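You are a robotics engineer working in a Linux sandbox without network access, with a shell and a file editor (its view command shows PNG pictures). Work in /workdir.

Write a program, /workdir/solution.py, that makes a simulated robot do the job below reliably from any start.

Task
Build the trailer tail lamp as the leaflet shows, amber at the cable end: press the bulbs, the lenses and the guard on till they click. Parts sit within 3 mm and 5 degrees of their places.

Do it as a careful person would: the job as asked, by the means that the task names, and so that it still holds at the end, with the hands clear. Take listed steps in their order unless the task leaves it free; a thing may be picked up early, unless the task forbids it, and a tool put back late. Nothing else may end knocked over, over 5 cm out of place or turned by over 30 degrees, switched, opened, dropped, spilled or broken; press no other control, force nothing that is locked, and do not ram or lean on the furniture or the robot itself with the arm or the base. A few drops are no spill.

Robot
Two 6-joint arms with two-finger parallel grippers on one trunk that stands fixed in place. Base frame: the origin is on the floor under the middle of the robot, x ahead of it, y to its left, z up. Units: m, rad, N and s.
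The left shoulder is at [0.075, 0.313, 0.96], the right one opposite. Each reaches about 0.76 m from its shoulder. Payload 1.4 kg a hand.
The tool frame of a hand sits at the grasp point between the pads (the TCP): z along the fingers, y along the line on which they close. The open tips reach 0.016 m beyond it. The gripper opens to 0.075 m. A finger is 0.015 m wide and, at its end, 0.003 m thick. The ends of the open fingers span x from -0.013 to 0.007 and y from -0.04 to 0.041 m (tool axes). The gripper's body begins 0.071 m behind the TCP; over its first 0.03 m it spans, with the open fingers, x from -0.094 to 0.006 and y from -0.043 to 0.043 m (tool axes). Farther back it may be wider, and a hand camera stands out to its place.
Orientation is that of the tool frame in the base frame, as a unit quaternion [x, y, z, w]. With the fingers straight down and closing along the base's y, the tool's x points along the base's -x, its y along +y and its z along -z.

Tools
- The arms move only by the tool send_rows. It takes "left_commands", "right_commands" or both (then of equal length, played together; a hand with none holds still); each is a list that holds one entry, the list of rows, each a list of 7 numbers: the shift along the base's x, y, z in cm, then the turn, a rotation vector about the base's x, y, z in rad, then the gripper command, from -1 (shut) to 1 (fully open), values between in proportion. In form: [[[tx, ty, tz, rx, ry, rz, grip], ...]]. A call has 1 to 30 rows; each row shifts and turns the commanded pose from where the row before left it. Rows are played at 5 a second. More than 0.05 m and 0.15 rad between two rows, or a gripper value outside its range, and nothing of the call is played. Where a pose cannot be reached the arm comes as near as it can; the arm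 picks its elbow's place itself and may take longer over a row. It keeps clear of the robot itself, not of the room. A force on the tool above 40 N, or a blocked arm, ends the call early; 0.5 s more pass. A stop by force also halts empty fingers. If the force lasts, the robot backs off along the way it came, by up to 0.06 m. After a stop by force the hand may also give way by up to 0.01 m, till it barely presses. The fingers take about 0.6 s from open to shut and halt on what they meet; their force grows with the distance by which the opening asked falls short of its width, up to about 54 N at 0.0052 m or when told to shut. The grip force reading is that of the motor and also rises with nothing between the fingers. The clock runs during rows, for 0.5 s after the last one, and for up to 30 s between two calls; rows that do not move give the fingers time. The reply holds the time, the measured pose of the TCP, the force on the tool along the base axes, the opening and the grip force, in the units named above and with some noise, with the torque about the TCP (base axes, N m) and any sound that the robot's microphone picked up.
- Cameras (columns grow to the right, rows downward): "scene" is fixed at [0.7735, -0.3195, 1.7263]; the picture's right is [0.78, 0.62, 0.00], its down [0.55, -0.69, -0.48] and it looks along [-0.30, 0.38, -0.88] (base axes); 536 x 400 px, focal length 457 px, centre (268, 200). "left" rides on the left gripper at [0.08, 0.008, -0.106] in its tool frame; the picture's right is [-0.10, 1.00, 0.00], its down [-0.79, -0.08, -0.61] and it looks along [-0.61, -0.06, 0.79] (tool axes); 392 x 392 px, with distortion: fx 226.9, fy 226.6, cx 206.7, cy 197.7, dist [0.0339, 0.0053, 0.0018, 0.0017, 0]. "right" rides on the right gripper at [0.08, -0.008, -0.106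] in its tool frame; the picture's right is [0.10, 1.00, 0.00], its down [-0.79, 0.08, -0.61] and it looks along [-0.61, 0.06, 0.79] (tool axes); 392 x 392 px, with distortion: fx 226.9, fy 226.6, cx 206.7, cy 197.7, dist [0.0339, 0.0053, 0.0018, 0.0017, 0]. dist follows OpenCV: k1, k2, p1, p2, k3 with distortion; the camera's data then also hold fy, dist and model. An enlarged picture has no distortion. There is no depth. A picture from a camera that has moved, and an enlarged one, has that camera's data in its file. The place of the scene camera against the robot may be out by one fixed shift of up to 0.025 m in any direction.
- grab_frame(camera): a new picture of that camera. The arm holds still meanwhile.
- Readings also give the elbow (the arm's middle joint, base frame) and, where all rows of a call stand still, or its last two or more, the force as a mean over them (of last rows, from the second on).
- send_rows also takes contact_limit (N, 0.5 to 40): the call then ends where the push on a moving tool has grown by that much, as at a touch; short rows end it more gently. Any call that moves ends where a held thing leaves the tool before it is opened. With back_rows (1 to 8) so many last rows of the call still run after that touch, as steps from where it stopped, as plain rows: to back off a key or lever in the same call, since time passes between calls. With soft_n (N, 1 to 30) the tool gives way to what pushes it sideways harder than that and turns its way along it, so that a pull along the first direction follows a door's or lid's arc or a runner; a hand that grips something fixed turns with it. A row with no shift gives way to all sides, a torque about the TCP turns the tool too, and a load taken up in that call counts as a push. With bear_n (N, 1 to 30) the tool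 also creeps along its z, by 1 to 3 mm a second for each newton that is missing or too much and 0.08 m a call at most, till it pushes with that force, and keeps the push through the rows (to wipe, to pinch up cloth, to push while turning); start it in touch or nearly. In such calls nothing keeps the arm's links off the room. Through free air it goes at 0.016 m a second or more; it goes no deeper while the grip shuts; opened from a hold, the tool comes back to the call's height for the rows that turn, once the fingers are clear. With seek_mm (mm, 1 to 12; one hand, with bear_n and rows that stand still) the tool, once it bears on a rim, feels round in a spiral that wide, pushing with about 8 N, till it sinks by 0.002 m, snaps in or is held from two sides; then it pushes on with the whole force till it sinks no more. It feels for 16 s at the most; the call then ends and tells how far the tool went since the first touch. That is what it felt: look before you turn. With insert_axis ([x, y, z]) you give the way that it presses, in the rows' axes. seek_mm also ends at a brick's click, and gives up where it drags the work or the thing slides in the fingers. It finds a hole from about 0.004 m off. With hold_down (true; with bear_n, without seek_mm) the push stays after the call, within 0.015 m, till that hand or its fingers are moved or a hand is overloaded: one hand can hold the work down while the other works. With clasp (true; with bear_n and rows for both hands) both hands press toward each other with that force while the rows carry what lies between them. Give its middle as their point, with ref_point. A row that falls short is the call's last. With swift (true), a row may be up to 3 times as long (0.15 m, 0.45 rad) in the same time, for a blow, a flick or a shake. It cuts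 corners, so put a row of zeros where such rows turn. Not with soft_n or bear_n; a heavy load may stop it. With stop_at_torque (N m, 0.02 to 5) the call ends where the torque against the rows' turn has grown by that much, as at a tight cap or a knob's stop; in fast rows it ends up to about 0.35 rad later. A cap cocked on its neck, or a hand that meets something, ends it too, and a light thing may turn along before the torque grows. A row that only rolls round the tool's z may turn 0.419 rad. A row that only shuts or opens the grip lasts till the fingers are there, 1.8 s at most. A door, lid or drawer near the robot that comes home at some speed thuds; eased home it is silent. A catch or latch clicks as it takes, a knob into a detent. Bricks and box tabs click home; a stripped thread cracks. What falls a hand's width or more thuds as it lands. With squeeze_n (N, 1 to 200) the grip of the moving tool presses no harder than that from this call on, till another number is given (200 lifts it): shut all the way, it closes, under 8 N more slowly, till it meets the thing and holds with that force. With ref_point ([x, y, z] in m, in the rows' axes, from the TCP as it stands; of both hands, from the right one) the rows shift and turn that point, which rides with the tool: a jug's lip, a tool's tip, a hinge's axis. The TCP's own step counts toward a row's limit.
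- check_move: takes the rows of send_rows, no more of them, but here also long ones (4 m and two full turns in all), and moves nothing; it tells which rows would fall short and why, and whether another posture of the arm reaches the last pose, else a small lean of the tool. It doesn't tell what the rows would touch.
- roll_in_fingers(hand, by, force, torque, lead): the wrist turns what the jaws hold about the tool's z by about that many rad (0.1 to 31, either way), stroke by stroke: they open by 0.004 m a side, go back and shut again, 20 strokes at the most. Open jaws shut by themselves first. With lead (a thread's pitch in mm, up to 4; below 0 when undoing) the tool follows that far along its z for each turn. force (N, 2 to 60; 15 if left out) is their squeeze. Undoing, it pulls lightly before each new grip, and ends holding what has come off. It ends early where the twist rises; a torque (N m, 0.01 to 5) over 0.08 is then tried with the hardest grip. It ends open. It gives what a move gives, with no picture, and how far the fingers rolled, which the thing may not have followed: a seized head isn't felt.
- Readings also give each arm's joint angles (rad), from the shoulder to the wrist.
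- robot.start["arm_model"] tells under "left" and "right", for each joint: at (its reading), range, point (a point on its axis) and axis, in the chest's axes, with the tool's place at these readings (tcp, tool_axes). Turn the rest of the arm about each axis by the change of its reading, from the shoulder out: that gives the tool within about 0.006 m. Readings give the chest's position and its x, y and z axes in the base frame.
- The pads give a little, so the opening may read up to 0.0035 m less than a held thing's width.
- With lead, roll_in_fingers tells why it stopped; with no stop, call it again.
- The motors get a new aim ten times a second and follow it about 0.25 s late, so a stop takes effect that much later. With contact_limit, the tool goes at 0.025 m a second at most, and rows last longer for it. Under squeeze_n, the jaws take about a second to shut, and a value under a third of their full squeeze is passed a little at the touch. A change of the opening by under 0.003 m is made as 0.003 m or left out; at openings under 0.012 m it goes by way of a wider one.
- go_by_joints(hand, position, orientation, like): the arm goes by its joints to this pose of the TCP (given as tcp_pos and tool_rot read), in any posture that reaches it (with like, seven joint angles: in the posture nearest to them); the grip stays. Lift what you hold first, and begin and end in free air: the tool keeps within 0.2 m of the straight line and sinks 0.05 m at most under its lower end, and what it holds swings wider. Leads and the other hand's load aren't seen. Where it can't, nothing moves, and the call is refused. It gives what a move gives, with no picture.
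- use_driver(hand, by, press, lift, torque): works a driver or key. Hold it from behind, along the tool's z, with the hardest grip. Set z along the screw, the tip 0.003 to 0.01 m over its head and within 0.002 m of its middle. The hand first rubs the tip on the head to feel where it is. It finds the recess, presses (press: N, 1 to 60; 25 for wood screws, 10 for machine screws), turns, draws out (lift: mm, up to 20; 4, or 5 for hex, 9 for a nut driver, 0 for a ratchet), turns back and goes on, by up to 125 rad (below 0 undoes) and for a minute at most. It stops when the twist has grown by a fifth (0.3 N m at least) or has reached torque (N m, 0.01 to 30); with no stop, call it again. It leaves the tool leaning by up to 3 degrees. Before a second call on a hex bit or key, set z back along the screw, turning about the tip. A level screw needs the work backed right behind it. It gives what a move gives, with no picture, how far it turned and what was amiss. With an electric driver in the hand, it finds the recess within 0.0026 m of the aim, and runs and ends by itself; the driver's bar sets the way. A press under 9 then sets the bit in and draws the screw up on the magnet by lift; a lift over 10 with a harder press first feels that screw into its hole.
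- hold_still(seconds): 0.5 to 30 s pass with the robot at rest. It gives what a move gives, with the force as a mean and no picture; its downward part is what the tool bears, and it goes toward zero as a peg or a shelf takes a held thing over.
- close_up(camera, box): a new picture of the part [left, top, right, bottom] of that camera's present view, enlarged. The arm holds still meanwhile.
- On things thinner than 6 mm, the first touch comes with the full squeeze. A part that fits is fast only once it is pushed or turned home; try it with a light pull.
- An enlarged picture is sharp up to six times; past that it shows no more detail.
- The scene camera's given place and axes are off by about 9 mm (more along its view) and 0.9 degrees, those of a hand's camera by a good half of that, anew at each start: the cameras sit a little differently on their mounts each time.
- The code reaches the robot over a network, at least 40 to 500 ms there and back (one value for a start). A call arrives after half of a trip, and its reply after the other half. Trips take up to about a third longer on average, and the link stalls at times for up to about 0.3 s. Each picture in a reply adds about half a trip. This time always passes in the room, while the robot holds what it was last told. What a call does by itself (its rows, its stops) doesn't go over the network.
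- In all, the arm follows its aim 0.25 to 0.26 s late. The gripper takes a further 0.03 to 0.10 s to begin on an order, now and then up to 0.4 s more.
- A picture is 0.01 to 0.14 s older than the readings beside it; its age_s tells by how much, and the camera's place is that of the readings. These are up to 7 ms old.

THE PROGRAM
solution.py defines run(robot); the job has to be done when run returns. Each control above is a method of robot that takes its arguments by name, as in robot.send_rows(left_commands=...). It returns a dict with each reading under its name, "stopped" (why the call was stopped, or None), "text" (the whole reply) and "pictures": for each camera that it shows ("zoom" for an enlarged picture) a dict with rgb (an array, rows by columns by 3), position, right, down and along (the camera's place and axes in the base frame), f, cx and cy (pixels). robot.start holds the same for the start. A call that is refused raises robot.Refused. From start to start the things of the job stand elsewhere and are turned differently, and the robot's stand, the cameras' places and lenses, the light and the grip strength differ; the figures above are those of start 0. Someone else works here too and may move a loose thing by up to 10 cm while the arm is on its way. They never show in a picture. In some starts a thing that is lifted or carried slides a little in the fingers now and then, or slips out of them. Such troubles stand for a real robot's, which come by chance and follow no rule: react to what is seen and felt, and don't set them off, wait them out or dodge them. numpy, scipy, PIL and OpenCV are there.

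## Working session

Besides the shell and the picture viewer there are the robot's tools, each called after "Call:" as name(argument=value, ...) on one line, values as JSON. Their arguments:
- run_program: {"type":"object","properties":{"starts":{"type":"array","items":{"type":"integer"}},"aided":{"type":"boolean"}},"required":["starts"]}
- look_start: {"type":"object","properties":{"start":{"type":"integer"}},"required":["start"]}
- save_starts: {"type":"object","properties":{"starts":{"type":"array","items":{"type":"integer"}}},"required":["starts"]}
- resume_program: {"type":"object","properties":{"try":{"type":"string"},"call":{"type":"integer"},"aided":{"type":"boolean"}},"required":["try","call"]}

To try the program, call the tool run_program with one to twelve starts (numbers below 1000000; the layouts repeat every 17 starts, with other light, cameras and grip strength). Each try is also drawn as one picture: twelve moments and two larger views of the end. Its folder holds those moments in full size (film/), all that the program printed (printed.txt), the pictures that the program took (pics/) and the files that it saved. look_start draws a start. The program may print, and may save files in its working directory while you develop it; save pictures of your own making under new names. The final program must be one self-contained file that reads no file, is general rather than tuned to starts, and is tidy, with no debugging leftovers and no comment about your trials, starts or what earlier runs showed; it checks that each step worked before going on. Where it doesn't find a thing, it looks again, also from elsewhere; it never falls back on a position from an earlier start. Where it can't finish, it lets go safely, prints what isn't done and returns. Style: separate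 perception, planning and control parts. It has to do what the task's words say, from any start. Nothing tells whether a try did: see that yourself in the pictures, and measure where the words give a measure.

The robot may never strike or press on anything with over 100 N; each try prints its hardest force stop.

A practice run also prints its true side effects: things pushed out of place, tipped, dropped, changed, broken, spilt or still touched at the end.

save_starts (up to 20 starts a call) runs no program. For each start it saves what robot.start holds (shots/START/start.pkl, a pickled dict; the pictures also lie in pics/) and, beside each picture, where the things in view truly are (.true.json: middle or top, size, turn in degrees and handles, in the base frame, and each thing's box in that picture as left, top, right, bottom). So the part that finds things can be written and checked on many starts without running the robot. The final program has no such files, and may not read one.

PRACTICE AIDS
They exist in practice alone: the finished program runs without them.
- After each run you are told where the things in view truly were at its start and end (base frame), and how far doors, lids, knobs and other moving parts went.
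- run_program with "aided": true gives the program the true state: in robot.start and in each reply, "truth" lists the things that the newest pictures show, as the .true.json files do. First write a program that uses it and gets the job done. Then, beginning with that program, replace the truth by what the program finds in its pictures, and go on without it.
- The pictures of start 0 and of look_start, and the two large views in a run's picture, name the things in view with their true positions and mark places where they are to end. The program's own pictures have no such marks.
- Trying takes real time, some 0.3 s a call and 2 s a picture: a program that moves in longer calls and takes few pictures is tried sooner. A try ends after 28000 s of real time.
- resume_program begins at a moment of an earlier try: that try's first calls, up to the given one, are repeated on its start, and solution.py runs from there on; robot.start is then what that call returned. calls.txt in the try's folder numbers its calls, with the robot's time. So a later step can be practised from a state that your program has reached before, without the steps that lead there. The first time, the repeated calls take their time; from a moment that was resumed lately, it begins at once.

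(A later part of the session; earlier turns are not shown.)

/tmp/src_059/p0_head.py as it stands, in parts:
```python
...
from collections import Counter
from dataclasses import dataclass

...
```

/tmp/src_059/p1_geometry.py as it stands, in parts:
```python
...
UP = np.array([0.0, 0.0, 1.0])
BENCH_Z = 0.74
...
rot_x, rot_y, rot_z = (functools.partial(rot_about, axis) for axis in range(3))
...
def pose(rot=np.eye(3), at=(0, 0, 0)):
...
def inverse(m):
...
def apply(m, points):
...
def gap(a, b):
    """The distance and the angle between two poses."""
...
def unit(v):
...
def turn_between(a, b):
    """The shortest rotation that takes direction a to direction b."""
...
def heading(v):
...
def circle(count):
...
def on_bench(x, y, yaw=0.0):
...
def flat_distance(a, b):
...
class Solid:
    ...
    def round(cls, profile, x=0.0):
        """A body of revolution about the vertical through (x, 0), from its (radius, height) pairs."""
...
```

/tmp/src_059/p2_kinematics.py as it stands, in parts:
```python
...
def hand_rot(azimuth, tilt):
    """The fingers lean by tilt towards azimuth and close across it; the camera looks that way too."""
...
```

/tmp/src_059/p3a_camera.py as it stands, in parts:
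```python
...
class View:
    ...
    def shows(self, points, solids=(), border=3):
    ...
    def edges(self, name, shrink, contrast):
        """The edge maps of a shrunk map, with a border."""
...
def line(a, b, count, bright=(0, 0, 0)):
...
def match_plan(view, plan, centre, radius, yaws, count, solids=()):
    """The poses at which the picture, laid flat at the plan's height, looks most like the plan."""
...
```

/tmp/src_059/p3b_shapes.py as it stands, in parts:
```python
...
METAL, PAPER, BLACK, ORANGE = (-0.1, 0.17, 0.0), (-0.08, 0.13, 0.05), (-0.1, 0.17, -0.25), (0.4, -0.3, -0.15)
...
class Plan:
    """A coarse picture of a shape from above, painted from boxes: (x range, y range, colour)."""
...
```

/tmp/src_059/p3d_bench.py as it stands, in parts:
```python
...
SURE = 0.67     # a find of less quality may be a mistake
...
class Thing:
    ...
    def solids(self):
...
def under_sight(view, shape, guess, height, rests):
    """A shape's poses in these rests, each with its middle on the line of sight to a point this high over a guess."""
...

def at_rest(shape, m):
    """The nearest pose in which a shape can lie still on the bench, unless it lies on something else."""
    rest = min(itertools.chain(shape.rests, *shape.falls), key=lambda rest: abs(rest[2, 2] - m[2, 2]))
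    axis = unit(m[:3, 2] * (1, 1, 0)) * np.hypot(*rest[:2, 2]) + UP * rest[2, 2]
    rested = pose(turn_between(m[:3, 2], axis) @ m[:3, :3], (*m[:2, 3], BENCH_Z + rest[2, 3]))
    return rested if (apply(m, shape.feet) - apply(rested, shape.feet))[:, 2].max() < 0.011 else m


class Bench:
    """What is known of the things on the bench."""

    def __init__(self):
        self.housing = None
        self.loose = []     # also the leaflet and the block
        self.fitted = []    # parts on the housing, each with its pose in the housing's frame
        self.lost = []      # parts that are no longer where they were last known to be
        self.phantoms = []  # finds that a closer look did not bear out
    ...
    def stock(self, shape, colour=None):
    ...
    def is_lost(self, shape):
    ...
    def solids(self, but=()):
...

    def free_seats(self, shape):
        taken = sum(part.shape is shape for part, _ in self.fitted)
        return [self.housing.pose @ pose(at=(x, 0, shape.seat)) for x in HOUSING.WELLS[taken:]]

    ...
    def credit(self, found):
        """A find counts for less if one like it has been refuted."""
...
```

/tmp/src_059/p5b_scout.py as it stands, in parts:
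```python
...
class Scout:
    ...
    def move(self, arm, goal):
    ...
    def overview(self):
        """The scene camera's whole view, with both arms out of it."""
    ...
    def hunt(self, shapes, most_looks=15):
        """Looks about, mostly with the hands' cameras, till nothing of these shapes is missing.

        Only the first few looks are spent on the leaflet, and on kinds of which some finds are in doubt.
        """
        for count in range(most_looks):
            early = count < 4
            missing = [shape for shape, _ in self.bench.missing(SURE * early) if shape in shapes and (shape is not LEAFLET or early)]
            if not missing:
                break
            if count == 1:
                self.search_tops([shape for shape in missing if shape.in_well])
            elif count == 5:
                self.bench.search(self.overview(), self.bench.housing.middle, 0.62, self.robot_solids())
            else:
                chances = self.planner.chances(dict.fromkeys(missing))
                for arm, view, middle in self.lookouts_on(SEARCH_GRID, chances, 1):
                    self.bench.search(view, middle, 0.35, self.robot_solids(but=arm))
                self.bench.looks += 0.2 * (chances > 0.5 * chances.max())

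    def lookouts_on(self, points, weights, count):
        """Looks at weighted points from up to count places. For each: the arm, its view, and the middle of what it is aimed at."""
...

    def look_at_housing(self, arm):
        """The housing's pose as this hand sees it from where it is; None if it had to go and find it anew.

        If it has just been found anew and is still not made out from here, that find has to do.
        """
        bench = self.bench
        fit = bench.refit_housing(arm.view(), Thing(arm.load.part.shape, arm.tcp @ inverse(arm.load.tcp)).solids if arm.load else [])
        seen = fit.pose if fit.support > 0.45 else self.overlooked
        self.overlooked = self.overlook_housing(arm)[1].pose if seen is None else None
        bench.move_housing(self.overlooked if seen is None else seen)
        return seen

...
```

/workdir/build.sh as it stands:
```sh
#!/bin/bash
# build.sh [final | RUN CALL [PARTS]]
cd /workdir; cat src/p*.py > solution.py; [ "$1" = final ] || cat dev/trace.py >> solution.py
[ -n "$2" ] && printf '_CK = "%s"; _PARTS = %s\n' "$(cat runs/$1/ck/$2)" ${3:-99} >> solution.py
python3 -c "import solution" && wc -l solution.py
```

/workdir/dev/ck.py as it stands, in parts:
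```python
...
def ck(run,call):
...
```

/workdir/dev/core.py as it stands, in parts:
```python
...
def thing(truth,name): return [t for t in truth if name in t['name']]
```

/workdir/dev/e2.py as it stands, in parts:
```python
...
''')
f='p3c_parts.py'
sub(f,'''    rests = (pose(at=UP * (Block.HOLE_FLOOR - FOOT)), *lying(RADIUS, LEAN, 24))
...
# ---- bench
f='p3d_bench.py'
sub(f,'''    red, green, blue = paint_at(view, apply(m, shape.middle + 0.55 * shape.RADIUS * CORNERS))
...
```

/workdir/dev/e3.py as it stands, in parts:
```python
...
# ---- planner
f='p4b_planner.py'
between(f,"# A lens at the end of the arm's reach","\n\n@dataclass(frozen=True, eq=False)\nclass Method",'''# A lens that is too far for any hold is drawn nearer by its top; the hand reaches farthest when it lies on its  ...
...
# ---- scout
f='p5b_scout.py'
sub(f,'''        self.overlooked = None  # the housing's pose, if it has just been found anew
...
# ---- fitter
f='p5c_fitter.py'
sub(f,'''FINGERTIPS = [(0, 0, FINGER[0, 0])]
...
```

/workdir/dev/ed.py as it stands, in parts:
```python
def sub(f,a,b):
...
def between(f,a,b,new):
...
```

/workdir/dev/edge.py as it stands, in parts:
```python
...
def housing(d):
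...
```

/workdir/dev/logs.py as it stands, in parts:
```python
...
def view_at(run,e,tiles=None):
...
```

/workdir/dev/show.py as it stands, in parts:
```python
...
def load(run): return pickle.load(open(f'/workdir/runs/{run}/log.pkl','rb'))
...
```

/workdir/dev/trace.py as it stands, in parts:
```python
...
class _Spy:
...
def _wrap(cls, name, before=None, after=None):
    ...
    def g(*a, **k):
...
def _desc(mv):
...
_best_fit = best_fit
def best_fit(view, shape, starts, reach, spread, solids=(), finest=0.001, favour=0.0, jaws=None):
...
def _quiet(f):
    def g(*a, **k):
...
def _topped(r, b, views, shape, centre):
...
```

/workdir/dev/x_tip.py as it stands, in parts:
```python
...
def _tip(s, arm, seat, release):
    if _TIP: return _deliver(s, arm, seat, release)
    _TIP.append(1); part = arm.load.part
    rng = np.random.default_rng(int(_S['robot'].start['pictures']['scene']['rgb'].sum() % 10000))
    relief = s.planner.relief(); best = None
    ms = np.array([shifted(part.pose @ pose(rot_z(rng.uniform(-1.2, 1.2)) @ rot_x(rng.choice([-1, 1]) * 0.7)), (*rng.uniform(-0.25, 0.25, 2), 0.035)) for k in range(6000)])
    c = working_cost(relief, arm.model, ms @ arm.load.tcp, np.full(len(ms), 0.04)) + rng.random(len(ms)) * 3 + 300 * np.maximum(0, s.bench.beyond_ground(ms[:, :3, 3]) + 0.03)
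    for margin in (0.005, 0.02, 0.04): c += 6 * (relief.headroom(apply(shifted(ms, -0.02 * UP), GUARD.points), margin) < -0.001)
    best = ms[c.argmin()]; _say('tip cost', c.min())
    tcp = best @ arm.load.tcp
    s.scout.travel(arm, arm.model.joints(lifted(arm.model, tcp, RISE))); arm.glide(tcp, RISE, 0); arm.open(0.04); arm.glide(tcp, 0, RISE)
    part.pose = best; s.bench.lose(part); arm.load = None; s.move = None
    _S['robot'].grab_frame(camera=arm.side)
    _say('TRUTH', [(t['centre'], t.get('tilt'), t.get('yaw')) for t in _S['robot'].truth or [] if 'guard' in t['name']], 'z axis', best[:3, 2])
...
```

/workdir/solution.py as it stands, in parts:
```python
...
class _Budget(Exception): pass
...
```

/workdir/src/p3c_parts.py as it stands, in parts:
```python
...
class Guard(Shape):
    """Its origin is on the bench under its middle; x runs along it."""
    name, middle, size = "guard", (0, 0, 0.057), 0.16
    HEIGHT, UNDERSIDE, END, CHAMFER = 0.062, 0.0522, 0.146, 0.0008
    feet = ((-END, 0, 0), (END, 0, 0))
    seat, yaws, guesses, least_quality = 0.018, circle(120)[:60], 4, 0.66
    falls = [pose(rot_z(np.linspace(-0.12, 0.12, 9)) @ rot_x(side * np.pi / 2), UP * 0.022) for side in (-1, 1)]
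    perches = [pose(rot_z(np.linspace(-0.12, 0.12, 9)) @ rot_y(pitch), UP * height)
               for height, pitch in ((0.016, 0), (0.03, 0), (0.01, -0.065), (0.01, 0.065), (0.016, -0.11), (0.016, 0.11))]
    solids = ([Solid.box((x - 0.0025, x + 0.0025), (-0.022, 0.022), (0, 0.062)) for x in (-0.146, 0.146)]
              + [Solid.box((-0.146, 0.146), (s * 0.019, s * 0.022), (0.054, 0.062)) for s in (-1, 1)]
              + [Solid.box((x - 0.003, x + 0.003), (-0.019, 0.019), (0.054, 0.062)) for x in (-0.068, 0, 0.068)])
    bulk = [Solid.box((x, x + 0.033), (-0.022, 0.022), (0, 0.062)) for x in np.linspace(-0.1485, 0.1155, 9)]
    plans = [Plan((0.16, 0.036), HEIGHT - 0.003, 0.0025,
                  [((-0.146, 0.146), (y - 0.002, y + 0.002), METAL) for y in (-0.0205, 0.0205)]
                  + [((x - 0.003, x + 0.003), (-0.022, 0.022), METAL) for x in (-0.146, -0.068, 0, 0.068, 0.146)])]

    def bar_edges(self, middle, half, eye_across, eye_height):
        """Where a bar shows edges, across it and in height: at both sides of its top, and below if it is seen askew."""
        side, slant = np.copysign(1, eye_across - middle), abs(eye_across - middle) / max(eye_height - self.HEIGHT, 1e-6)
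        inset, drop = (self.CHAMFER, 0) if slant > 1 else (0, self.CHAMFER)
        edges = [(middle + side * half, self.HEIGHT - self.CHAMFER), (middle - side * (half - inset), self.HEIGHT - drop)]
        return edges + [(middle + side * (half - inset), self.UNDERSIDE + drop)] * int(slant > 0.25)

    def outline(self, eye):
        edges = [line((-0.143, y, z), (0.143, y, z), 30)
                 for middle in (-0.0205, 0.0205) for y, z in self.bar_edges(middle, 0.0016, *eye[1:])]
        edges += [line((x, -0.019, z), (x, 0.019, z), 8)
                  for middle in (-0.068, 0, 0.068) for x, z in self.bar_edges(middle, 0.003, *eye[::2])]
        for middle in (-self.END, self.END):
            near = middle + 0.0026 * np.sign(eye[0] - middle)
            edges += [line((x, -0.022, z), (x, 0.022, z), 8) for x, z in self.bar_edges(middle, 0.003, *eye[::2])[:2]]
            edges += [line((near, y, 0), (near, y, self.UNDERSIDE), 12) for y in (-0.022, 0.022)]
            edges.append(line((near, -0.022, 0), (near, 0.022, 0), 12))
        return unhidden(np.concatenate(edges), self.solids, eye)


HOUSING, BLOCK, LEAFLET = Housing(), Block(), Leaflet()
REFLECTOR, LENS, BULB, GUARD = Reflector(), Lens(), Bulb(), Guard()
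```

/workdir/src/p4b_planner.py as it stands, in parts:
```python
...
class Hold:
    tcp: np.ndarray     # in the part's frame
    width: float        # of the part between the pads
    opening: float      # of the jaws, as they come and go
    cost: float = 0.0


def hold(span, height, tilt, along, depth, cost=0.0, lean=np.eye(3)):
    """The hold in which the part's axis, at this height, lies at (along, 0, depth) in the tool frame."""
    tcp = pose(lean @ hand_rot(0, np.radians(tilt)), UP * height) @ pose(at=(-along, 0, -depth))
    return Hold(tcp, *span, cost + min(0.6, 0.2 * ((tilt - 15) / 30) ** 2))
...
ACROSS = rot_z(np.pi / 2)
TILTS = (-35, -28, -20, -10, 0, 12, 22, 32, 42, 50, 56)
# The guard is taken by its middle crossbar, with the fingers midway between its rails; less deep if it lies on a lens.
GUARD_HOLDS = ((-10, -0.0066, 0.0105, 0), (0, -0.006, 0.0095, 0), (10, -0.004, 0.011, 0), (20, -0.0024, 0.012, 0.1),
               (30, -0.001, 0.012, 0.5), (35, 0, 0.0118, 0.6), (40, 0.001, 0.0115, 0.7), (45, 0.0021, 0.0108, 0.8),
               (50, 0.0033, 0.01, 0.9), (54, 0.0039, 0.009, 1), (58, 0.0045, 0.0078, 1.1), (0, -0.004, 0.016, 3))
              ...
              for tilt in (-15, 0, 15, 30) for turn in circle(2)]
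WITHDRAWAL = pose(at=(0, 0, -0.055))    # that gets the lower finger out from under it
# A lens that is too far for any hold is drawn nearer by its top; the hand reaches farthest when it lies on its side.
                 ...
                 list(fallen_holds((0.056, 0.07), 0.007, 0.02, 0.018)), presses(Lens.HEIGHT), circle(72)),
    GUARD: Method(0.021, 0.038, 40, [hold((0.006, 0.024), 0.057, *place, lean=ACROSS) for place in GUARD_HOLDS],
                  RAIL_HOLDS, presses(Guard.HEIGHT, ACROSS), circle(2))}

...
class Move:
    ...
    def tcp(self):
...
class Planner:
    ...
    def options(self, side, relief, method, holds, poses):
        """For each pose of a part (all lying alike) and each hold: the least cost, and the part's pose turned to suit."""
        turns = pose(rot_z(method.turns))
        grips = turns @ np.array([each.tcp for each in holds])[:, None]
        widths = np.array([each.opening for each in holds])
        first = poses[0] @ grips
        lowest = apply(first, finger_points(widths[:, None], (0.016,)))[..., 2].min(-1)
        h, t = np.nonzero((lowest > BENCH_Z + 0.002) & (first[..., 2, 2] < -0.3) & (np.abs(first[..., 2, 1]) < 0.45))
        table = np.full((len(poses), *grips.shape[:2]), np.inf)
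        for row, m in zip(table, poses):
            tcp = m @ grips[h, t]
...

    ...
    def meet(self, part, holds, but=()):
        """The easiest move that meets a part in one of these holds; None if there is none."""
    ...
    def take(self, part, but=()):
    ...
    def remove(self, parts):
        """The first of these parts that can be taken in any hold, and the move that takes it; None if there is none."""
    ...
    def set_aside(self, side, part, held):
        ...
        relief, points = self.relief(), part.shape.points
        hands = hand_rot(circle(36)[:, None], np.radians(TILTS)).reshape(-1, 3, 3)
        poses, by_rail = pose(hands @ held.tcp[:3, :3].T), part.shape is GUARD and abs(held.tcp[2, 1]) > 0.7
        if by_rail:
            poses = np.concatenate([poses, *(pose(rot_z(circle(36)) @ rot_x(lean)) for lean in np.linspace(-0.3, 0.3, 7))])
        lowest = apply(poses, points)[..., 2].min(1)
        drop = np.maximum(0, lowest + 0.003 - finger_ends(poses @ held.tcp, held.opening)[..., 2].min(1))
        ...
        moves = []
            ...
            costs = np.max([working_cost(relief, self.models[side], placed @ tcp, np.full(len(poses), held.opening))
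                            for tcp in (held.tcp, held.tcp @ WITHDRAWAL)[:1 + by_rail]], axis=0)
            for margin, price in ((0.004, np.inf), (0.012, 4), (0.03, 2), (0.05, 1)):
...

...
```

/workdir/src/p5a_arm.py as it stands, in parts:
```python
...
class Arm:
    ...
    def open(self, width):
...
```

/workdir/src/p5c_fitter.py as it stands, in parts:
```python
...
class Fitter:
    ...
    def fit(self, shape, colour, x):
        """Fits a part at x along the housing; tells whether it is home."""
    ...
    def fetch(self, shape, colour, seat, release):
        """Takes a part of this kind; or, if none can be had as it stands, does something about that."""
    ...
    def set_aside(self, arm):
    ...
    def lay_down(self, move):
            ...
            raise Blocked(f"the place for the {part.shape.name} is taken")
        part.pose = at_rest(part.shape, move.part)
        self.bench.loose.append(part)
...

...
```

View /workdir/v/a.png

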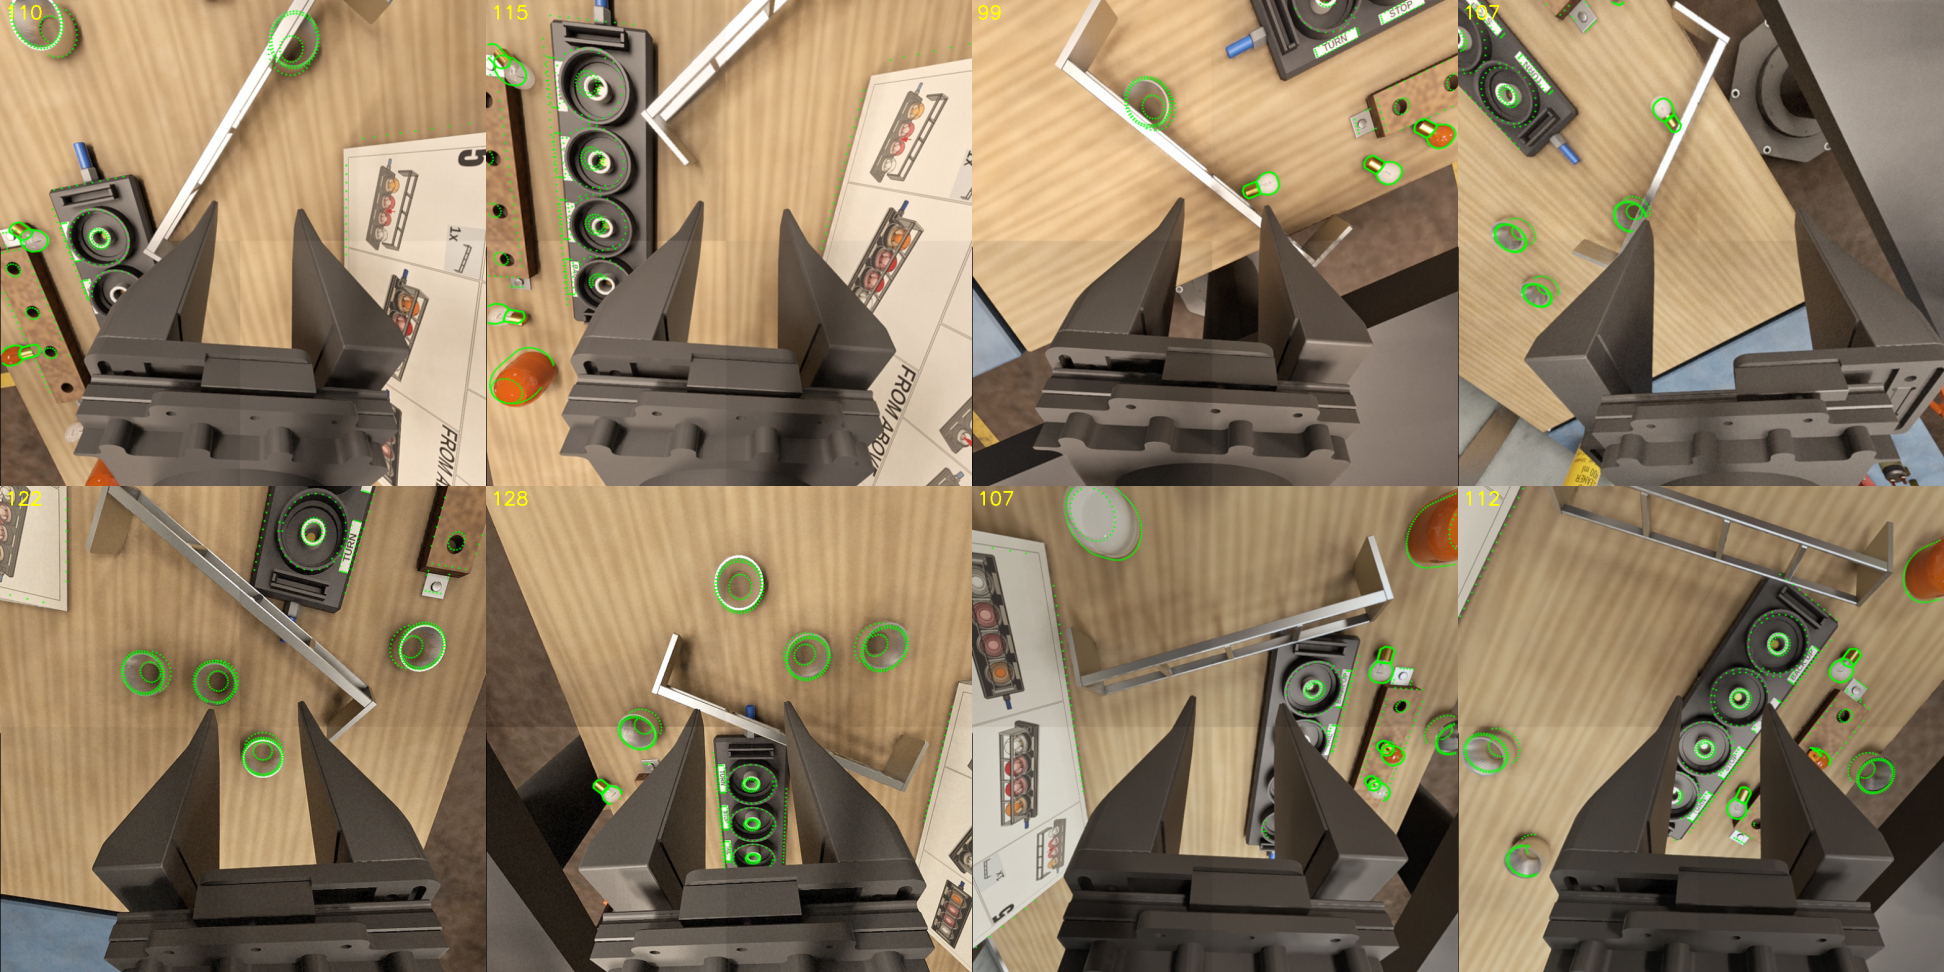

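```bash
cd /workdir/dev; export OMP_NUM_THREADS=1; cat > e.py <<'EOF'
from ed import *
sub('p3c_parts.py','''        side, slant = np.copysign''','''        both = self.HEIGHT + self.UNDERSIDE
        if eye_height < both / 2:
            return [(across, both - z) for across, z in self.bar_edges(middle, half, eye_across, both - eye_height)]
        side, slant = np.copysign''')
sub('p3c_parts.py','''for x, z in self.bar_edges(middle, 0.003, *eye[::2])[:2]]''','''for x, z in self.bar_edges(middle, 0.003, *eye[::2]) if z > 0.06]''')
sub('p3c_parts.py','''            edges.append(line((near, -0.022, 0), (near, 0.022, 0), 12))
''','''            edges.append(line((near, -0.022, 0), (near, 0.022, 0), 12))
            if abs(eye[1]) > 2 * abs(eye[2]):
                edges.append(line(*((2 * middle - near, np.copysign(0.022, eye[1]), z) for z in (0, self.UNDERSIDE)), 12))
''')
EOF
python3 e.py; cd ..; ./build.sh; cd dev; cat > g1.py <<'EOF'
from ck import *
import time
TR={'120':([0.555,-0.115,0.777],90,-135),'122':([0.346,-0.109,0.777],93,27),'128':([0.507,0.258,0.77],71,151),'126':([0.485,-0.443,0.774],58,-160)}
H={'120':(0.38,-0.26,-90),'122':(0.437,-0.334,-89),'128':(0.446,0.087,-94),'126':(0.38,-0.26,-90)}
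def data(s,n=12):
    run='061_start'+s;L=load(run);c0=[int(l.split()[0]) for l in open(f'/workdir/runs/{run}/trace.txt') if 'TRUTH' in l][0]
    f=ck(run,c0);b=f.bench;h=H[s];T=b.housing.pose@inverse(on_bench(h[0],h[1],np.radians(h[2]))@pose(at=[.02,0,0]))
    es=[e for e in L if 'search' in e and not e.get('fine') and e['call']>c0][:n]
    return run,f,apply(T,TR[s][0]),np.radians(TR[s][2])+heading(T[:3,0]),es
if __name__=='__main__':
  G=S.GUARD
  bar=S.Plan((0.17,0.025),0.05,0.0025,[((-0.146,0.146),(-0.005,0.005),S.METAL)])
  for s in sys.argv[1:]:
    run,f,mid,yaw,es=data(s)
    for e in es:
        v=view_at(run,e);pts=mid+np.outer(np.linspace(-.146,.146,20),(np.cos(yaw),np.sin(yaw),0));vis=v.shows(pts).mean()
        if vis<0.5: continue
        out=[]
        for plan in (G.plans[0],bar):
            gs=S.match_plan(v,plan,e['search'],0.35 if e['cam']!='scene' else .62,G.yaws,4)
            er=[(*(1000*(rot_z(-yaw)@(g[:3,3]-mid))[:2]),np.degrees((heading(g[:3,0])-yaw+np.pi/2)%np.pi-np.pi/2)) for g in gs]
            out.append(' '.join('%d,%d,%d'%x if abs(x[1])<80 and abs(x[2])<15 else '-' for x in er))
        print(s,e['call'],e['cam'][0],'%.1f'%vis,' | '.join(out))
EOF
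(python3 g1.py 120 122 >/tmp/a1 2>&1 & python3 g1.py 128 126 >/tmp/a2 2>&1; wait); cat /tmp/a1 /tmp/a2
```

```text
2737 solution.py
120 110 r 0.7 -32,-3,0 -82,-46,2 -12,-46,2 54,-44,0 | -33,-27,2 -5,-26,0 -56,-30,5 -71,-22,-3
120 115 r 0.6 - - - - | - - - 122,-14,2
120 120 r 0.5 -22,2,-3 -97,6,-3 - -147,-30,-3 | -43,-14,-3 -85,-11,-3 -125,-8,-3 -53,-26,-12
120 137 s 1.0 15,-4,2 -13,-42,2 -63,-44,2 92,-3,2 | -31,-25,2 6,-26,2 -56,-23,-3 -
120 148 r 0.8 -41,-44,-3 -33,-2,-3 11,-5,-3 -13,-4,-3 | -62,-18,-3 -82,-17,0 -104,-14,-6 -
120 169 r 0.5 - - | - 160,-22,2 - -
122 99 r 1.0 86,8,0 9,7,0 154,8,0 61,48,0 | 78,28,0 18,27,0 134,30,3 110,22,-5
122 107 l 1.0 0,5,0 87,1,-2 -61,4,0 2,45,0 | -7,24,0 - - 40,27,3
122 120 r 1.0 73,5,-2 -4,8,0 15,9,0 -24,8,0 | 0,29,0 35,29,3 -34,27,3 -
122 131 s 1.0 63,51,3 10,48,3 -9,-20,3 10,-19,3 | 54,38,3 26,6,3 -11,4,3 65,9,3
128 122 l 1.0 -1,1,-1 -7,39,-1 34,38,-1 76,0,-1 | 9,21,-1 -9,23,1 -24,24,-4 30,22,-4
128 128 l 0.8 51,-3,1 - 32,35,1 - | 54,22,-4 88,18,4 - 9,32,-7
128 150 s 1.0 5,-3,-1 77,-2,-1 - - | -4,19,-1 - - -
128 156 l 0.6 43,36,-1 -23,37,-1 -41,38,-1 68,35,-1 | - - - -21,10,-1
128 161 l 0.7 152,-5,-1 | - - - 73,18,-1
128 193 l 1.0 78,0,1 3,-2,-1 69,36,-1 | 3,19,-1 26,19,-1 91,24,4 -
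126 107 r 1.0 0,8,0 41,-30,0 14,-30,0 71,-30,0 | 9,-13,0 - - 116,-13,-2
126 112 r 0.8 -1,-23,-2 -4,9,3 -26,-22,-2 -69,-20,-2 | 0,-4,0 0,-37,0 - 21,0,-5
126 122 r 0.9 0,-26,0 71,-25,0 141,-25,0 -75,-24,0 | 46,-1,0 - - 113,2,3
126 133 s 1.0 - - - - | 1,-21,0 -101,-20,0 - -
126 139 r 0.8  | - - - -
126 156 r 0.7 - - - - | - - - -
```

```bash
cd /workdir/dev; export OMP_NUM_THREADS=1; grep -n "^EDGE_BORDER" ../src/*.py; cat > g2.py <<'EOF'
from g1 import *
G=S.GUARD
def ways():
    turns=(rot_z(np.linspace(-0.06,0.06,7))[:,None]@rot_y(np.array([-0.08,0,0.08]))).reshape(-1,3,3)
    return [pose(at=UP*(0.036+0.04*max(0,np.cos(r))))@pose(turns@rot_x(r))@pose(at=np.negative(G.middle)) for r in np.radians([-90,-60,-30,30,60,90])]
def find(v,g,so):
    sp=[0.02,0.02,0.015,0.15,0.15,0.15]
    fits=[S._best_fit(v,G,S.under_sight(v,G,g,0.059,w),0.03,sp,so) for w in ways()]
    f=max(fits,key=lambda f:f.quality)
    for _ in range(2):
        st=[f.pose@pose(at=G.middle)@pose(rot_x(r),(x,0,0))@pose(at=np.negative(G.middle)) for r in np.linspace(-0.4,0.4,7) for x in (-0.068,-0.034,0,0.034,0.068)]
        f=max(f,S._best_fit(v,G,st,0.017,sp,so),key=lambda f:f.quality)
    return f
for s in sys.argv[1:]:
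    run,f,mid,yaw,es=data(s)
    for e in es:
        v=view_at(run,e);pts=mid+np.outer(np.linspace(-.146,.146,20),(np.cos(yaw),np.sin(yaw),0));vis=v.shows(pts).mean()
        if vis<0.5: continue
        out=[];t=time.time()
        for g in S.match_plan(v,G.plans[0],e['search'],0.35 if e['cam']!='scene' else .62,G.yaws,4):
            x=find(v,g,f.bench.solids());d=1000*rot_z(-yaw)@(apply(x.pose,(0,0,.031))-mid)
            out.append('%.2f (%d,%d,%d) %d°'%(x.quality,*d,np.degrees(np.arccos(x.pose[2,2]))))
        print(s,e['call'],e['cam'][0],'%.1f'%vis,' | '.join(sorted(out)[::-1][:3]),'%.0fs'%(time.time()-t),flush=True)
EOF
(timeout 550 python3 g2.py 120 122 >/tmp/a1 2>&1 & timeout 550 python3 g2.py 128 126 >/tmp/a2 2>&1; wait); cat /tmp/a1 /tmp/a2
```

```text
../src/p3a_camera.py:8:EDGE_BORDER = 70
120 110 r 0.7 0.92 (12,-56,-11) 98° | 0.76 (-18,-58,-13) 98° | 0.72 (-27,-13,-5) 81° 7s
120 115 r 0.6 0.66 (219,-14,21) 61° | 0.65 (210,-32,9) 61° | 0.62 (172,-20,20) 105° 6s
120 120 r 0.5 0.63 (-87,-25,-15) 63° | 0.58 (-122,-24,-14) 66° | 0.57 (-116,-26,-13) 65° 7s
120 137 s 1.0 0.79 (1,0,1) 89° | 0.71 (-3,0,0) 89° | 0.58 (13,-5,-10) 79° 9s
120 148 r 0.8 0.72 (-11,-30,-23) 61° | 0.72 (-1,-28,-28) 61° | 0.71 (-20,-28,-27) 61° 8s
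120 169 r 0.5 0.66 (240,-26,-8) 90° | 0.28 (465,171,11) 56° 4s
122 99 r 1.0 0.65 (-7,57,-17) 92° | 0.61 (-3,57,-31) 93° | 0.58 (71,3,-17) 88° 8s
122 107 l 1.0 0.75 (-2,-4,0) 95° | 0.74 (-7,-4,2) 95° | 0.66 (-53,49,-1) 86° 8s
122 120 r 1.0 0.78 (-6,2,8) 89° | 0.76 (1,2,1) 90° | 0.76 (1,2,1) 90° 8s
122 131 s 1.0 0.86 (0,0,1) 93° | 0.86 (0,0,1) 93° | 0.61 (24,8,7) 56° 10s
128 122 l 1.0 0.68 (-2,-6,3) 85° | 0.66 (-81,58,-13) 98° | 0.65 (5,-5,-1) 85° 8s
128 128 l 0.8 0.59 (8,-5,13) 65° | 0.56 (-49,47,24) 114° | 0.31 (121,-81,28) 79° 7s
128 150 s 1.0 0.80 (0,0,1) 70° | 0.62 (0,0,1) 70° | 0.51 (-244,116,-18) 54° 9s
128 156 l 0.6 0.75 (0,0,0) 70° | 0.75 (0,0,0) 70° | 0.60 (0,60,-9) 58° 6s
128 161 l 0.7 0.43 (63,-28,58) 66° 3s
128 193 l 1.0 0.64 (25,58,-26) 98° | 0.60 (-38,58,-21) 98° | 0.59 (0,-9,20) 85° 6s
126 107 r 1.0 0.74 (-2,1,1) 58° | 0.74 (-2,1,1) 58° | 0.62 (-8,13,4) 81° 9s
126 112 r 0.8 0.76 (-1,0,1) 58° | 0.76 (-1,0,1) 58° | 0.76 (-1,0,1) 58° 8s
126 122 r 0.9 0.70 (-3,1,0) 57° | 0.70 (-3,1,0) 57° | 0.70 (-3,1,0) 57° 8s
126 133 s 1.0 0.65 (98,-569,9) 93° | 0.65 (93,-580,0) 93° | 0.59 (144,-440,1) 93° 10s
126 139 r 0.8  1s
126 156 r 0.7 0.65 (31,-176,-8) 55° | 0.45 (-364,-279,33) 94° | 0.22 (23,-328,-12) 84° 8s
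```

```bash
cd /workdir/dev; export OMP_NUM_THREADS=1; cat > e.py <<'EOF'
from ed import *
sub('p3c_parts.py','''    falls = [pose(rot_z(np.linspace(-0.12, 0.12, 9)) @ rot_x(side * np.pi / 2), UP * 0.022) for side in (-1, 1)]
''','')
sub('p3c_parts.py','''    def bar_edges(self''','''    RAIL_PLAN = Plan((0.17, 0.025), HEIGHT - 0.003, 0.0025, [((-0.146, 0.146), (-0.005, 0.005), METAL)])

    def bar_edges(self''')
sub('p3c_parts.py''','''for x in (-0.146, -0.068, 0, 0.068, 0.146)])]

    RAIL''','''for x in (-0.146, -0.068, 0, 0.068, 0.146)])]
    RAIL''')
between('p3d_bench.py','def at_rest(shape, m):','class Bench:','''def tipped_guard(view, guess, solids):
    """The guard's best fit near a guess, at any lean to either side."""
    turns = (rot_z(np.linspace(-0.06, 0.06, 7))[:, None] @ rot_y(np.array([-0.08, 0, 0.08]))).reshape(-1, 3, 3)
    middle, spread = pose(at=GUARD.middle), [0.02, 0.02, 0.015] + [0.15] * 3
    ways = [pose(turns @ rot_x(lean), UP * (0.036 + 0.04 * np.cos(lean))) @ inverse(middle)
            for lean in np.radians((-90, -60, -30, 30, 60, 90))]
    fits = [best_fit(view, GUARD, under_sight(view, GUARD, guess, GUARD.RAIL_PLAN.height, way), 0.03, spread, solids) for way in ways]
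    changes = np.array([pose(rot_x(turn), (x, 0, 0)) for turn in np.linspace(-0.4, 0.4, 7) for x in np.linspace(-0.068, 0.068, 5)])
    for _ in range(2):
        starts = max(fits, key=lambda fit: fit.quality).pose @ middle @ changes @ inverse(middle)
        fits.append(best_fit(view, GUARD, starts, 0.017, spread, solids))
    return max(fits, key=lambda fit: fit.quality)


def nearest_rest(shape, m):
    """The nearest pose in which a shape can lie still on the bench."""
    rest = min(itertools.chain(shape.rests, *shape.falls), key=lambda rest: abs(rest[2, 2] - m[2, 2]))
    axis = unit(m[:3, 2] * (1, 1, 0)) * np.hypot(*rest[:2, 2]) + UP * rest[2, 2]
    return pose(turn_between(m[:3, 2], axis) @ m[:3, :3], (*m[:2, 3], BENCH_Z + rest[2, 3]))


def at_rest(shape, m):
    """A pose as it must be if the shape lies on the bench; unchanged if it plainly lies on something else."""
    rested = nearest_rest(shape, m)
    raised = (apply(m, shape.feet) - apply(rested, shape.feet))[:, 2].max()
    return rested if raised < 0.011 and gap(m, rested)[1] < 0.3 else m


''')
sub('p3d_bench.py','''    def free_seats(self, shape):''','''    def search_tipped_guard(self, views, centre):
        """Takes in the guard at that lean on which several views agree best. One view may show it leaning the wrong way."""
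        def rated(m):
            fits = [best_fit(view, GUARD, [m], 0.01, [0.005] * 3 + [0.02] * 3, solids) for view in views]
            return Thing(GUARD, at_rest(GUARD, m), quality=np.mean(sorted(fit.quality for fit in fits)[-3:]))

        solids = self.solids(but=self.stock(GUARD))
        fits = [tipped_guard(view, guess, solids) for view in views for plan, count in ((GUARD.plans[0], 4), (GUARD.RAIL_PLAN, 2))
                for guess in match_plan(view, plan, centre, 0.25, GUARD.yaws, count)]
        best = max((rated(fit.pose) for fit in fits if fit.quality > 0.6), key=lambda found: found.quality, default=None)
        if best and best.quality * self.credit(best) > 0.58:
            best.quality = max(best.quality, SURE)
            self.loose = [thing for thing in self.loose if thing.shape is not GUARD] + [best]

    def free_seats(self, shape):''')
sub('p5c_fitter.py','part.pose = at_rest(part.shape, move.part)','part.pose = nearest_rest(part.shape, move.part)')
sub('p5b_scout.py','''            elif count == 5:
''','''            elif count == 4 and GUARD in missing and self.bench.is_lost(GUARD):
                self.search_tipped_guard()
            elif count == 5:
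''')
sub('p5b_scout.py','''    def look_at_housing(self, arm):''','''    def search_tipped_guard(self):
        """Looks from four sides for a guard that may have fallen over."""
        lost = next(part for part in reversed(self.bench.lost) if part.shape is GUARD)
        points = apply(nearest_rest(GUARD, lost.pose), [*itertools.product(np.linspace(-0.18, 0.18, 9), (-0.06, 0, 0.06), [0.03])])
        views = [view for _, view, _ in self.lookouts_on(points, np.exp(-flat_distance(points, lost.middle)), 3)]
        self.bench.search_tipped_guard([*views, self.overview()], lost.middle)

    def look_at_housing(self, arm):''')
EOF
python3 e.py; cat >> trace.py <<'EOF'
Bench.search_tipped_guard = _quiet(Bench.search_tipped_guard)
_wrap(Bench, 'search_tipped_guard', after=lambda r, b, views, c: _topped(r, b, views, GUARD, c))
EOF
cd ..; ./build.sh; cd dev; cat > g3.py <<'EOF'
from g1 import *
G=S.GUARD
for s in sys.argv[1:]:
    run,f,mid,yaw,es=data(s);b=f.bench;p=f.planner
    vs=[view_at(run,e) for e in es];pts=mid+np.outer(np.linspace(-.146,.146,20),(np.cos(yaw),np.sin(yaw),0))
    hand=[v for v,e in zip(vs,es) if e['cam']!='scene' and v.shows(pts).mean()>=0.5][:3];sc=[v for v,e in zip(vs,es) if e['cam']=='scene'][:1]
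    t=time.time();cr=b.credit;b.credit=lambda x:(print('q %.2f'%x.quality),cr(x))[1];b.search_tipped_guard(hand+sc,b.lost[-1].middle)
    for x in b.stock(G):
        print(s,1000*rot_z(-yaw)@(apply(x.pose,(0,0,.031))-mid),np.degrees(np.arccos(x.pose[2,2])),'%.0fs'%(time.time()-t),x.is_aloft)
        goal=b.housing.pose@pose(at=UP*0.021);ch=p.fetch([x],goal);print(' fetch',ch and S._desc(ch[1]))
        mv=p.take(x);print(' take',S._desc(mv))
        mv=p.meet(x,S.RAIL_HOLDS);print(' rail',S._desc(mv))
        if mv:
            b.loose.remove(x);a=p.set_aside(mv.side,x,mv.hold);print(' aside',S._desc(a),np.degrees(np.arccos(a.part[2,2])))
EOF
(timeout 550 python3 g3.py 120 122 >/tmp/a1 2>&1 & timeout 550 python3 g3.py 128 126 >/tmp/a2 2>&1; wait); cat /tmp/a1 /tmp/a2
```

```text
2782 solution.py
q 0.76
120 [-1.713  0.328 -0.704] 90.71066317402705 45s True
 fetch right cost 1.9 tilt -40 az 130 at [ 591. -107.  777.] w 6
 take right cost 1.0 tilt 20 az 45 at [ 591. -107.  777.] w 10
 rail right cost 1.0 tilt 20 az 45 at [ 591. -107.  777.] w 10
 aside right cost 4.9 tilt 4 az -114 at [ 584. -263.  746.] w 10 17.188733853924703
q 0.82
122 [0.321 0.448 1.063] 93.27643091276812 49s True
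 fetch right cost 1.6 tilt -38 az 110 at [ 391. -105.  780.] w 6
 take left cost 1.2 tilt -6 az -154 at [ 391. -105.  780.] w 10
 rail left cost 1.2 tilt -6 az -154 at [ 391. -105.  780.] w 10
 aside left cost 18.7 tilt 56 az -60 at [536. -94. 875.] w 10 90.0
q 0.80
128 [-0.395  0.395  1.106] 70.76116121575383 46s True
 fetch left cost 1.4 tilt -25 az -118 at [531. 295. 761.] w 6
 take left cost 1.4 tilt -25 az -118 at [531. 295. 761.] w 6
 rail left cost 1.7 tilt 14 az -23 at [531. 295. 761.] w 10
 aside left cost 6.4 tilt 4 az 94 at [585. 148. 746.] w 10 17.188733853924703
q 0.78
126 [-2.461  1.953  1.134] 58.38589363948857 50s True
 fetch right cost 0.1 tilt 48 az -69 at [ 478. -475.  759.] w 6
 take right cost 0.1 tilt 48 az -69 at [ 478. -475.  759.] w 6
 rail None
```

```bash
cd /workdir/dev; export OMP_NUM_THREADS=1; cat ../src/p0_head.py; cat > e.py <<'EOF'
from ed import *
sub('p0_head.py','from dataclasses import dataclass','from dataclasses import dataclass, replace')
sub('p4b_planner.py','''    cost: float = 0.0


def hold(''','''    cost: float = 0.0
    upright: float = -2.0   # the least cosine of the part's lean at which the fingers can come straight down to it
    bank: float = 0.45      # the greatest sine of the hand's lean to one side


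def hold(''')
between('p4b_planner.py','GUARD_HOLDS = (','WITHDRAWAL =','''CROSSBAR_HOLDS = [replace(hold((0.006, 0.024), 0.057, *place, lean=ACROSS), upright=0.78) for place in (
    (-10, -0.0066, 0.0105, 0), (0, -0.006, 0.0095, 0), (10, -0.004, 0.011, 0), (20, -0.0024, 0.012, 0.1),
    (30, -0.001, 0.012, 0.5), (35, 0, 0.0118, 0.6), (40, 0.001, 0.0115, 0.7), (45, 0.0021, 0.0108, 0.8),
    (50, 0.0033, 0.01, 0.9), (54, 0.0039, 0.009, 1), (58, 0.0045, 0.0078, 1.1), (0, -0.004, 0.016, 3))]
# On its side, it is taken by its upper rail. The hand that stands it up then lies on its side.
RAIL_HOLDS = [replace(hold((0.0098, 0.052), 0.057, tilt, -0.003, 0.024, 1, rot_x(np.pi / 2) @ rot_z(turn)), bank=0.8)
              for tilt in (-15, 0, 15, 30) for turn in circle(2)]
''')
sub('p4b_planner.py','''[hold((0.006, 0.024), 0.057, *place, lean=ACROSS) for place in GUARD_HOLDS],
                  RAIL_HOLDS,''','''CROSSBAR_HOLDS, RAIL_HOLDS,''')
sub('p4b_planner.py','''        widths = np.array([each.opening for each in holds])
''','''        widths, uprights, banks = np.transpose([(each.opening, each.upright, each.bank) for each in holds])
''')
sub('p4b_planner.py','''        h, t = np.nonzero((lowest > BENCH_Z + 0.002) & (first[..., 2, 2] < -0.3) & (np.abs(first[..., 2, 1]) < 0.45))
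''','''        h, t = np.nonzero((lowest > BENCH_Z + 0.002) & (first[..., 2, 2] < -0.3)
                          & (np.abs(first[..., 2, 1]) < banks[:, None]) & (poses[0, 2, 2] > uprights[:, None]))
''')
between('p4b_planner.py','''        hands = hand_rot(circle(36)[:, None], np.radians(TILTS))''','''        lowest = apply(poses, points)''','''        if part.shape is GUARD and abs(held.tcp[2, 1]) > 0.7:
            leans, tcps = np.r_[np.linspace(-0.3, 0.3, 7), -np.pi / 2, np.pi / 2], [held.tcp, held.tcp @ WITHDRAWAL]
            turns = rot_z(circle(36))[:, None] @ rot_x(leans)
        else:
            turns, tcps = hand_rot(circle(36)[:, None], np.radians(TILTS)) @ held.tcp[:3, :3].T, [held.tcp]
        poses = pose(turns.reshape(-1, 3, 3))
''')
sub('p4b_planner.py','''                            for tcp in (held.tcp, held.tcp @ WITHDRAWAL)[:1 + by_rail]], axis=0)''','''                            for tcp in tcps], axis=0)''')
EOF
python3 e.py; cd ..; ./build.sh; cd dev; cat > g4.py <<'EOF'
from ck import *
import time
rng=np.random.default_rng(int(sys.argv[1]));G=S.GUARD
for run in sys.argv[2:]:
    c=[int(l.split()[0]) for l in open(f'/workdir/runs/{run}/trace.txt') if '=== FIT guard' in l][0];out=[]
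    for roll in (-90,90,-55,55):
        f=ck(run,c);p=f.planner;b=f.bench;g=b.stock(G)[0]
        g.pose=g.pose@pose(rot_x(np.radians(roll)),(0,0,0.022))
        mv=p.take(g)
        if not mv: out.append('%d: none'%roll);continue
        b.loose.remove(g);a=p.set_aside(mv.side,g,mv.hold)
        out.append('%d: %s%.1f > %s'%(roll,mv.side[0],mv.cost,a and '%.1f %d° %s'%(a.cost,np.degrees(np.arccos(a.part[2,2])),a.part[:2,3].round(2))))
        if a and a.part[2,2]>.9:
            g.pose=S.nearest_rest(G,a.part);b.loose.append(g);ch=p.fetch([g],b.housing.pose@pose(at=UP*0.021));out[-1]+=' F' if ch else ' R' if p.take(g) else ' X'
    print(run[-3:],' | '.join(out),flush=True)
EOF
(timeout 550 python3 g4.py 1 059_start119 059_start12{0,1,2,3} 050_start115 >/tmp/a1 2>&1 & timeout 550 python3 g4.py 1 059_start12{4,5,6,7,8} 050_start117 >/tmp/a2 2>&1; wait); cat /tmp/a1 /tmp/a2
```

```text
"""Builds the trailer tail lamp: reflectors, bulbs, lenses and the stone guard.

The file has five parts: geometry, kinematics, perception, planning and control, followed by the job.
Poses are 4 x 4 matrices. The world frame is the base frame, pinned to the bench by the lamp housing.
"""
import functools
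import itertools
from collections import Counter
from dataclasses import dataclass

import cv2
import numpy as np
from scipy import ndimage
from scipy.optimize import least_squares
from scipy.spatial import ConvexHull
from scipy.spatial.transform import Rotation

2787 solution.py
119 -90: l3.5 > 8.6 17° [0.37 0.43] F | 90: l1.1 > 11.8 17° [0.45 0.41] F | -55: l2.2 > 9.6 11° [ 0.69 -0.09] F | 55: l2.1 > 8.6 17° [ 0.69 -0.01] X
120 -90: none | 90: r1.2 > 5.3 17° [ 0.59 -0.1 ] F | -55: none | 55: r2.1 > 5.3 17° [ 0.59 -0.1 ] F
121 -90: none | 90: l1.2 > 5.1 17° [0.53 0.25] R | -55: l2.5 > 3.6 11° [0.45 0.23] F | 55: l2.2 > 5.1 17° [0.53 0.25] R
122 -90: none | 90: none | -55: none | 55: r2.1 > 5.4 17° [ 0.66 -0.25] F
123 -90: r1.0 > 2.7 11° [ 0.51 -0.09] F | 90: none | -55: none | 55: r2.1 > 2.7 11° [ 0.51 -0.09] F
115 -90: none | 90: none | -55: none | 55: r2.4 > 3.4 17° [ 0.59 -0.44] F
124 -90: r1.0 > 4.6 17° [ 0.61 -0.19] F | 90: r1.8 > 7.9 17° [ 0.61 -0.35] F | -55: none | 55: r2.1 > 4.6 17° [ 0.61 -0.35] F
125 -90: r1.2 > 4.4 17° [ 0.55 -0.09] F | 90: none | -55: none | 55: r2.1 > 5.0 17° [ 0.55 -0.09] F
126 -90: r1.0 > 3.5 17° [ 0.55 -0.14] F | 90: r2.0 > 3.5 17° [ 0.55 -0.46] F | -55: none | 55: r2.1 > 3.5 17° [ 0.55 -0.14] F
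127 -90: none | 90: l1.9 > 3.4 17° [0.59 0.06] F | -55: none | 55: l2.1 > 3.4 17° [0.59 0.06] F
128 -90: none | 90: none | -55: none | 55: l2.1 > 6.5 17° [ 0.57 -0.11] F
117 -90: none | 90: none | -55: l3.0 > 8.2 11° [ 0.63 -0.11] F | 55: l2.1 > 6.4 17° [ 0.63 -0.03] F
```

```bash
cd /workdir/dev; export OMP_NUM_THREADS=1; cat > e.py <<'EOF'
from ed import *
between('p4b_planner.py','RAIL_HOLDS = [','WITHDRAWAL =','''RAIL_HOLDS = [replace(hold((0.0098, opening), 0.057, tilt, -0.003, 0.024, 2 - bank, rot_x(np.pi / 2) @ rot_z(turn)), bank=bank)
              for tilt in (-15, 0, 15, 30, 45) for turn in circle(2) for opening, bank in ((0.052, 0.8), (0.026, 0.3))]
''')
EOF
python3 e.py; cd ..; ./build.sh; cd dev; sed -i "s/out.append('%d: none'%roll)/out.append('%d: none(%.2f %d)'%(roll,min(S.flat_distance(g.middle,x) for x in S.ARM_FOOT.values()),1000*abs(apply(inverse(b.housing.pose),g.middle)[1])))/" g4.py;  (timeout 550 python3 g4.py 1 059_start119 059_start12{0,1,2,3} 050_start115 >/tmp/a1 2>&1 & timeout 550 python3 g4.py 1 059_start12{4,5,6,7,8} 050_start117 >/tmp/a2 2>&1; wait); cat /tmp/a1 /tmp/a2 | grep -oE "[-0-9]+: none\([^)]*\)" | tr '\n' ' '
```

```text
2787 solution.py
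-55: none(0.41 73) -90: none(0.53 47) -90: none(0.46 45) 90: none(0.57 159) -55: none(0.47 55) 90: none(0.51 196) -55: none(0.41 92) 90: none(0.66 175) -55: none(0.56 72) -55: none(0.48 102) 90: none(0.58 182) -55: none(0.48 83) -55: none(0.39 93) -55: none(0.40 67) 90: none(0.60 174) -55: none(0.51 72) 
```

```bash
cd /workdir/dev; sed -i 's/shifted(ms, -0.02 \* UP), GUARD.points), margin) < -0.001/ms, GUARD.points) * (1, 1, 0) + BENCH_Z * UP, margin) < -0.001/' x_tip.py; cat >> x_tip.py <<'EOF'
def _bud(*a):
    if _S['robot'].n > 380: raise _Budget()
_wrap(Scout, 'travel', _bud)
EOF
cd ..; ./build.sh; cat dev/x_tip.py >> solution.py
```

```text
2787 solution.py
```

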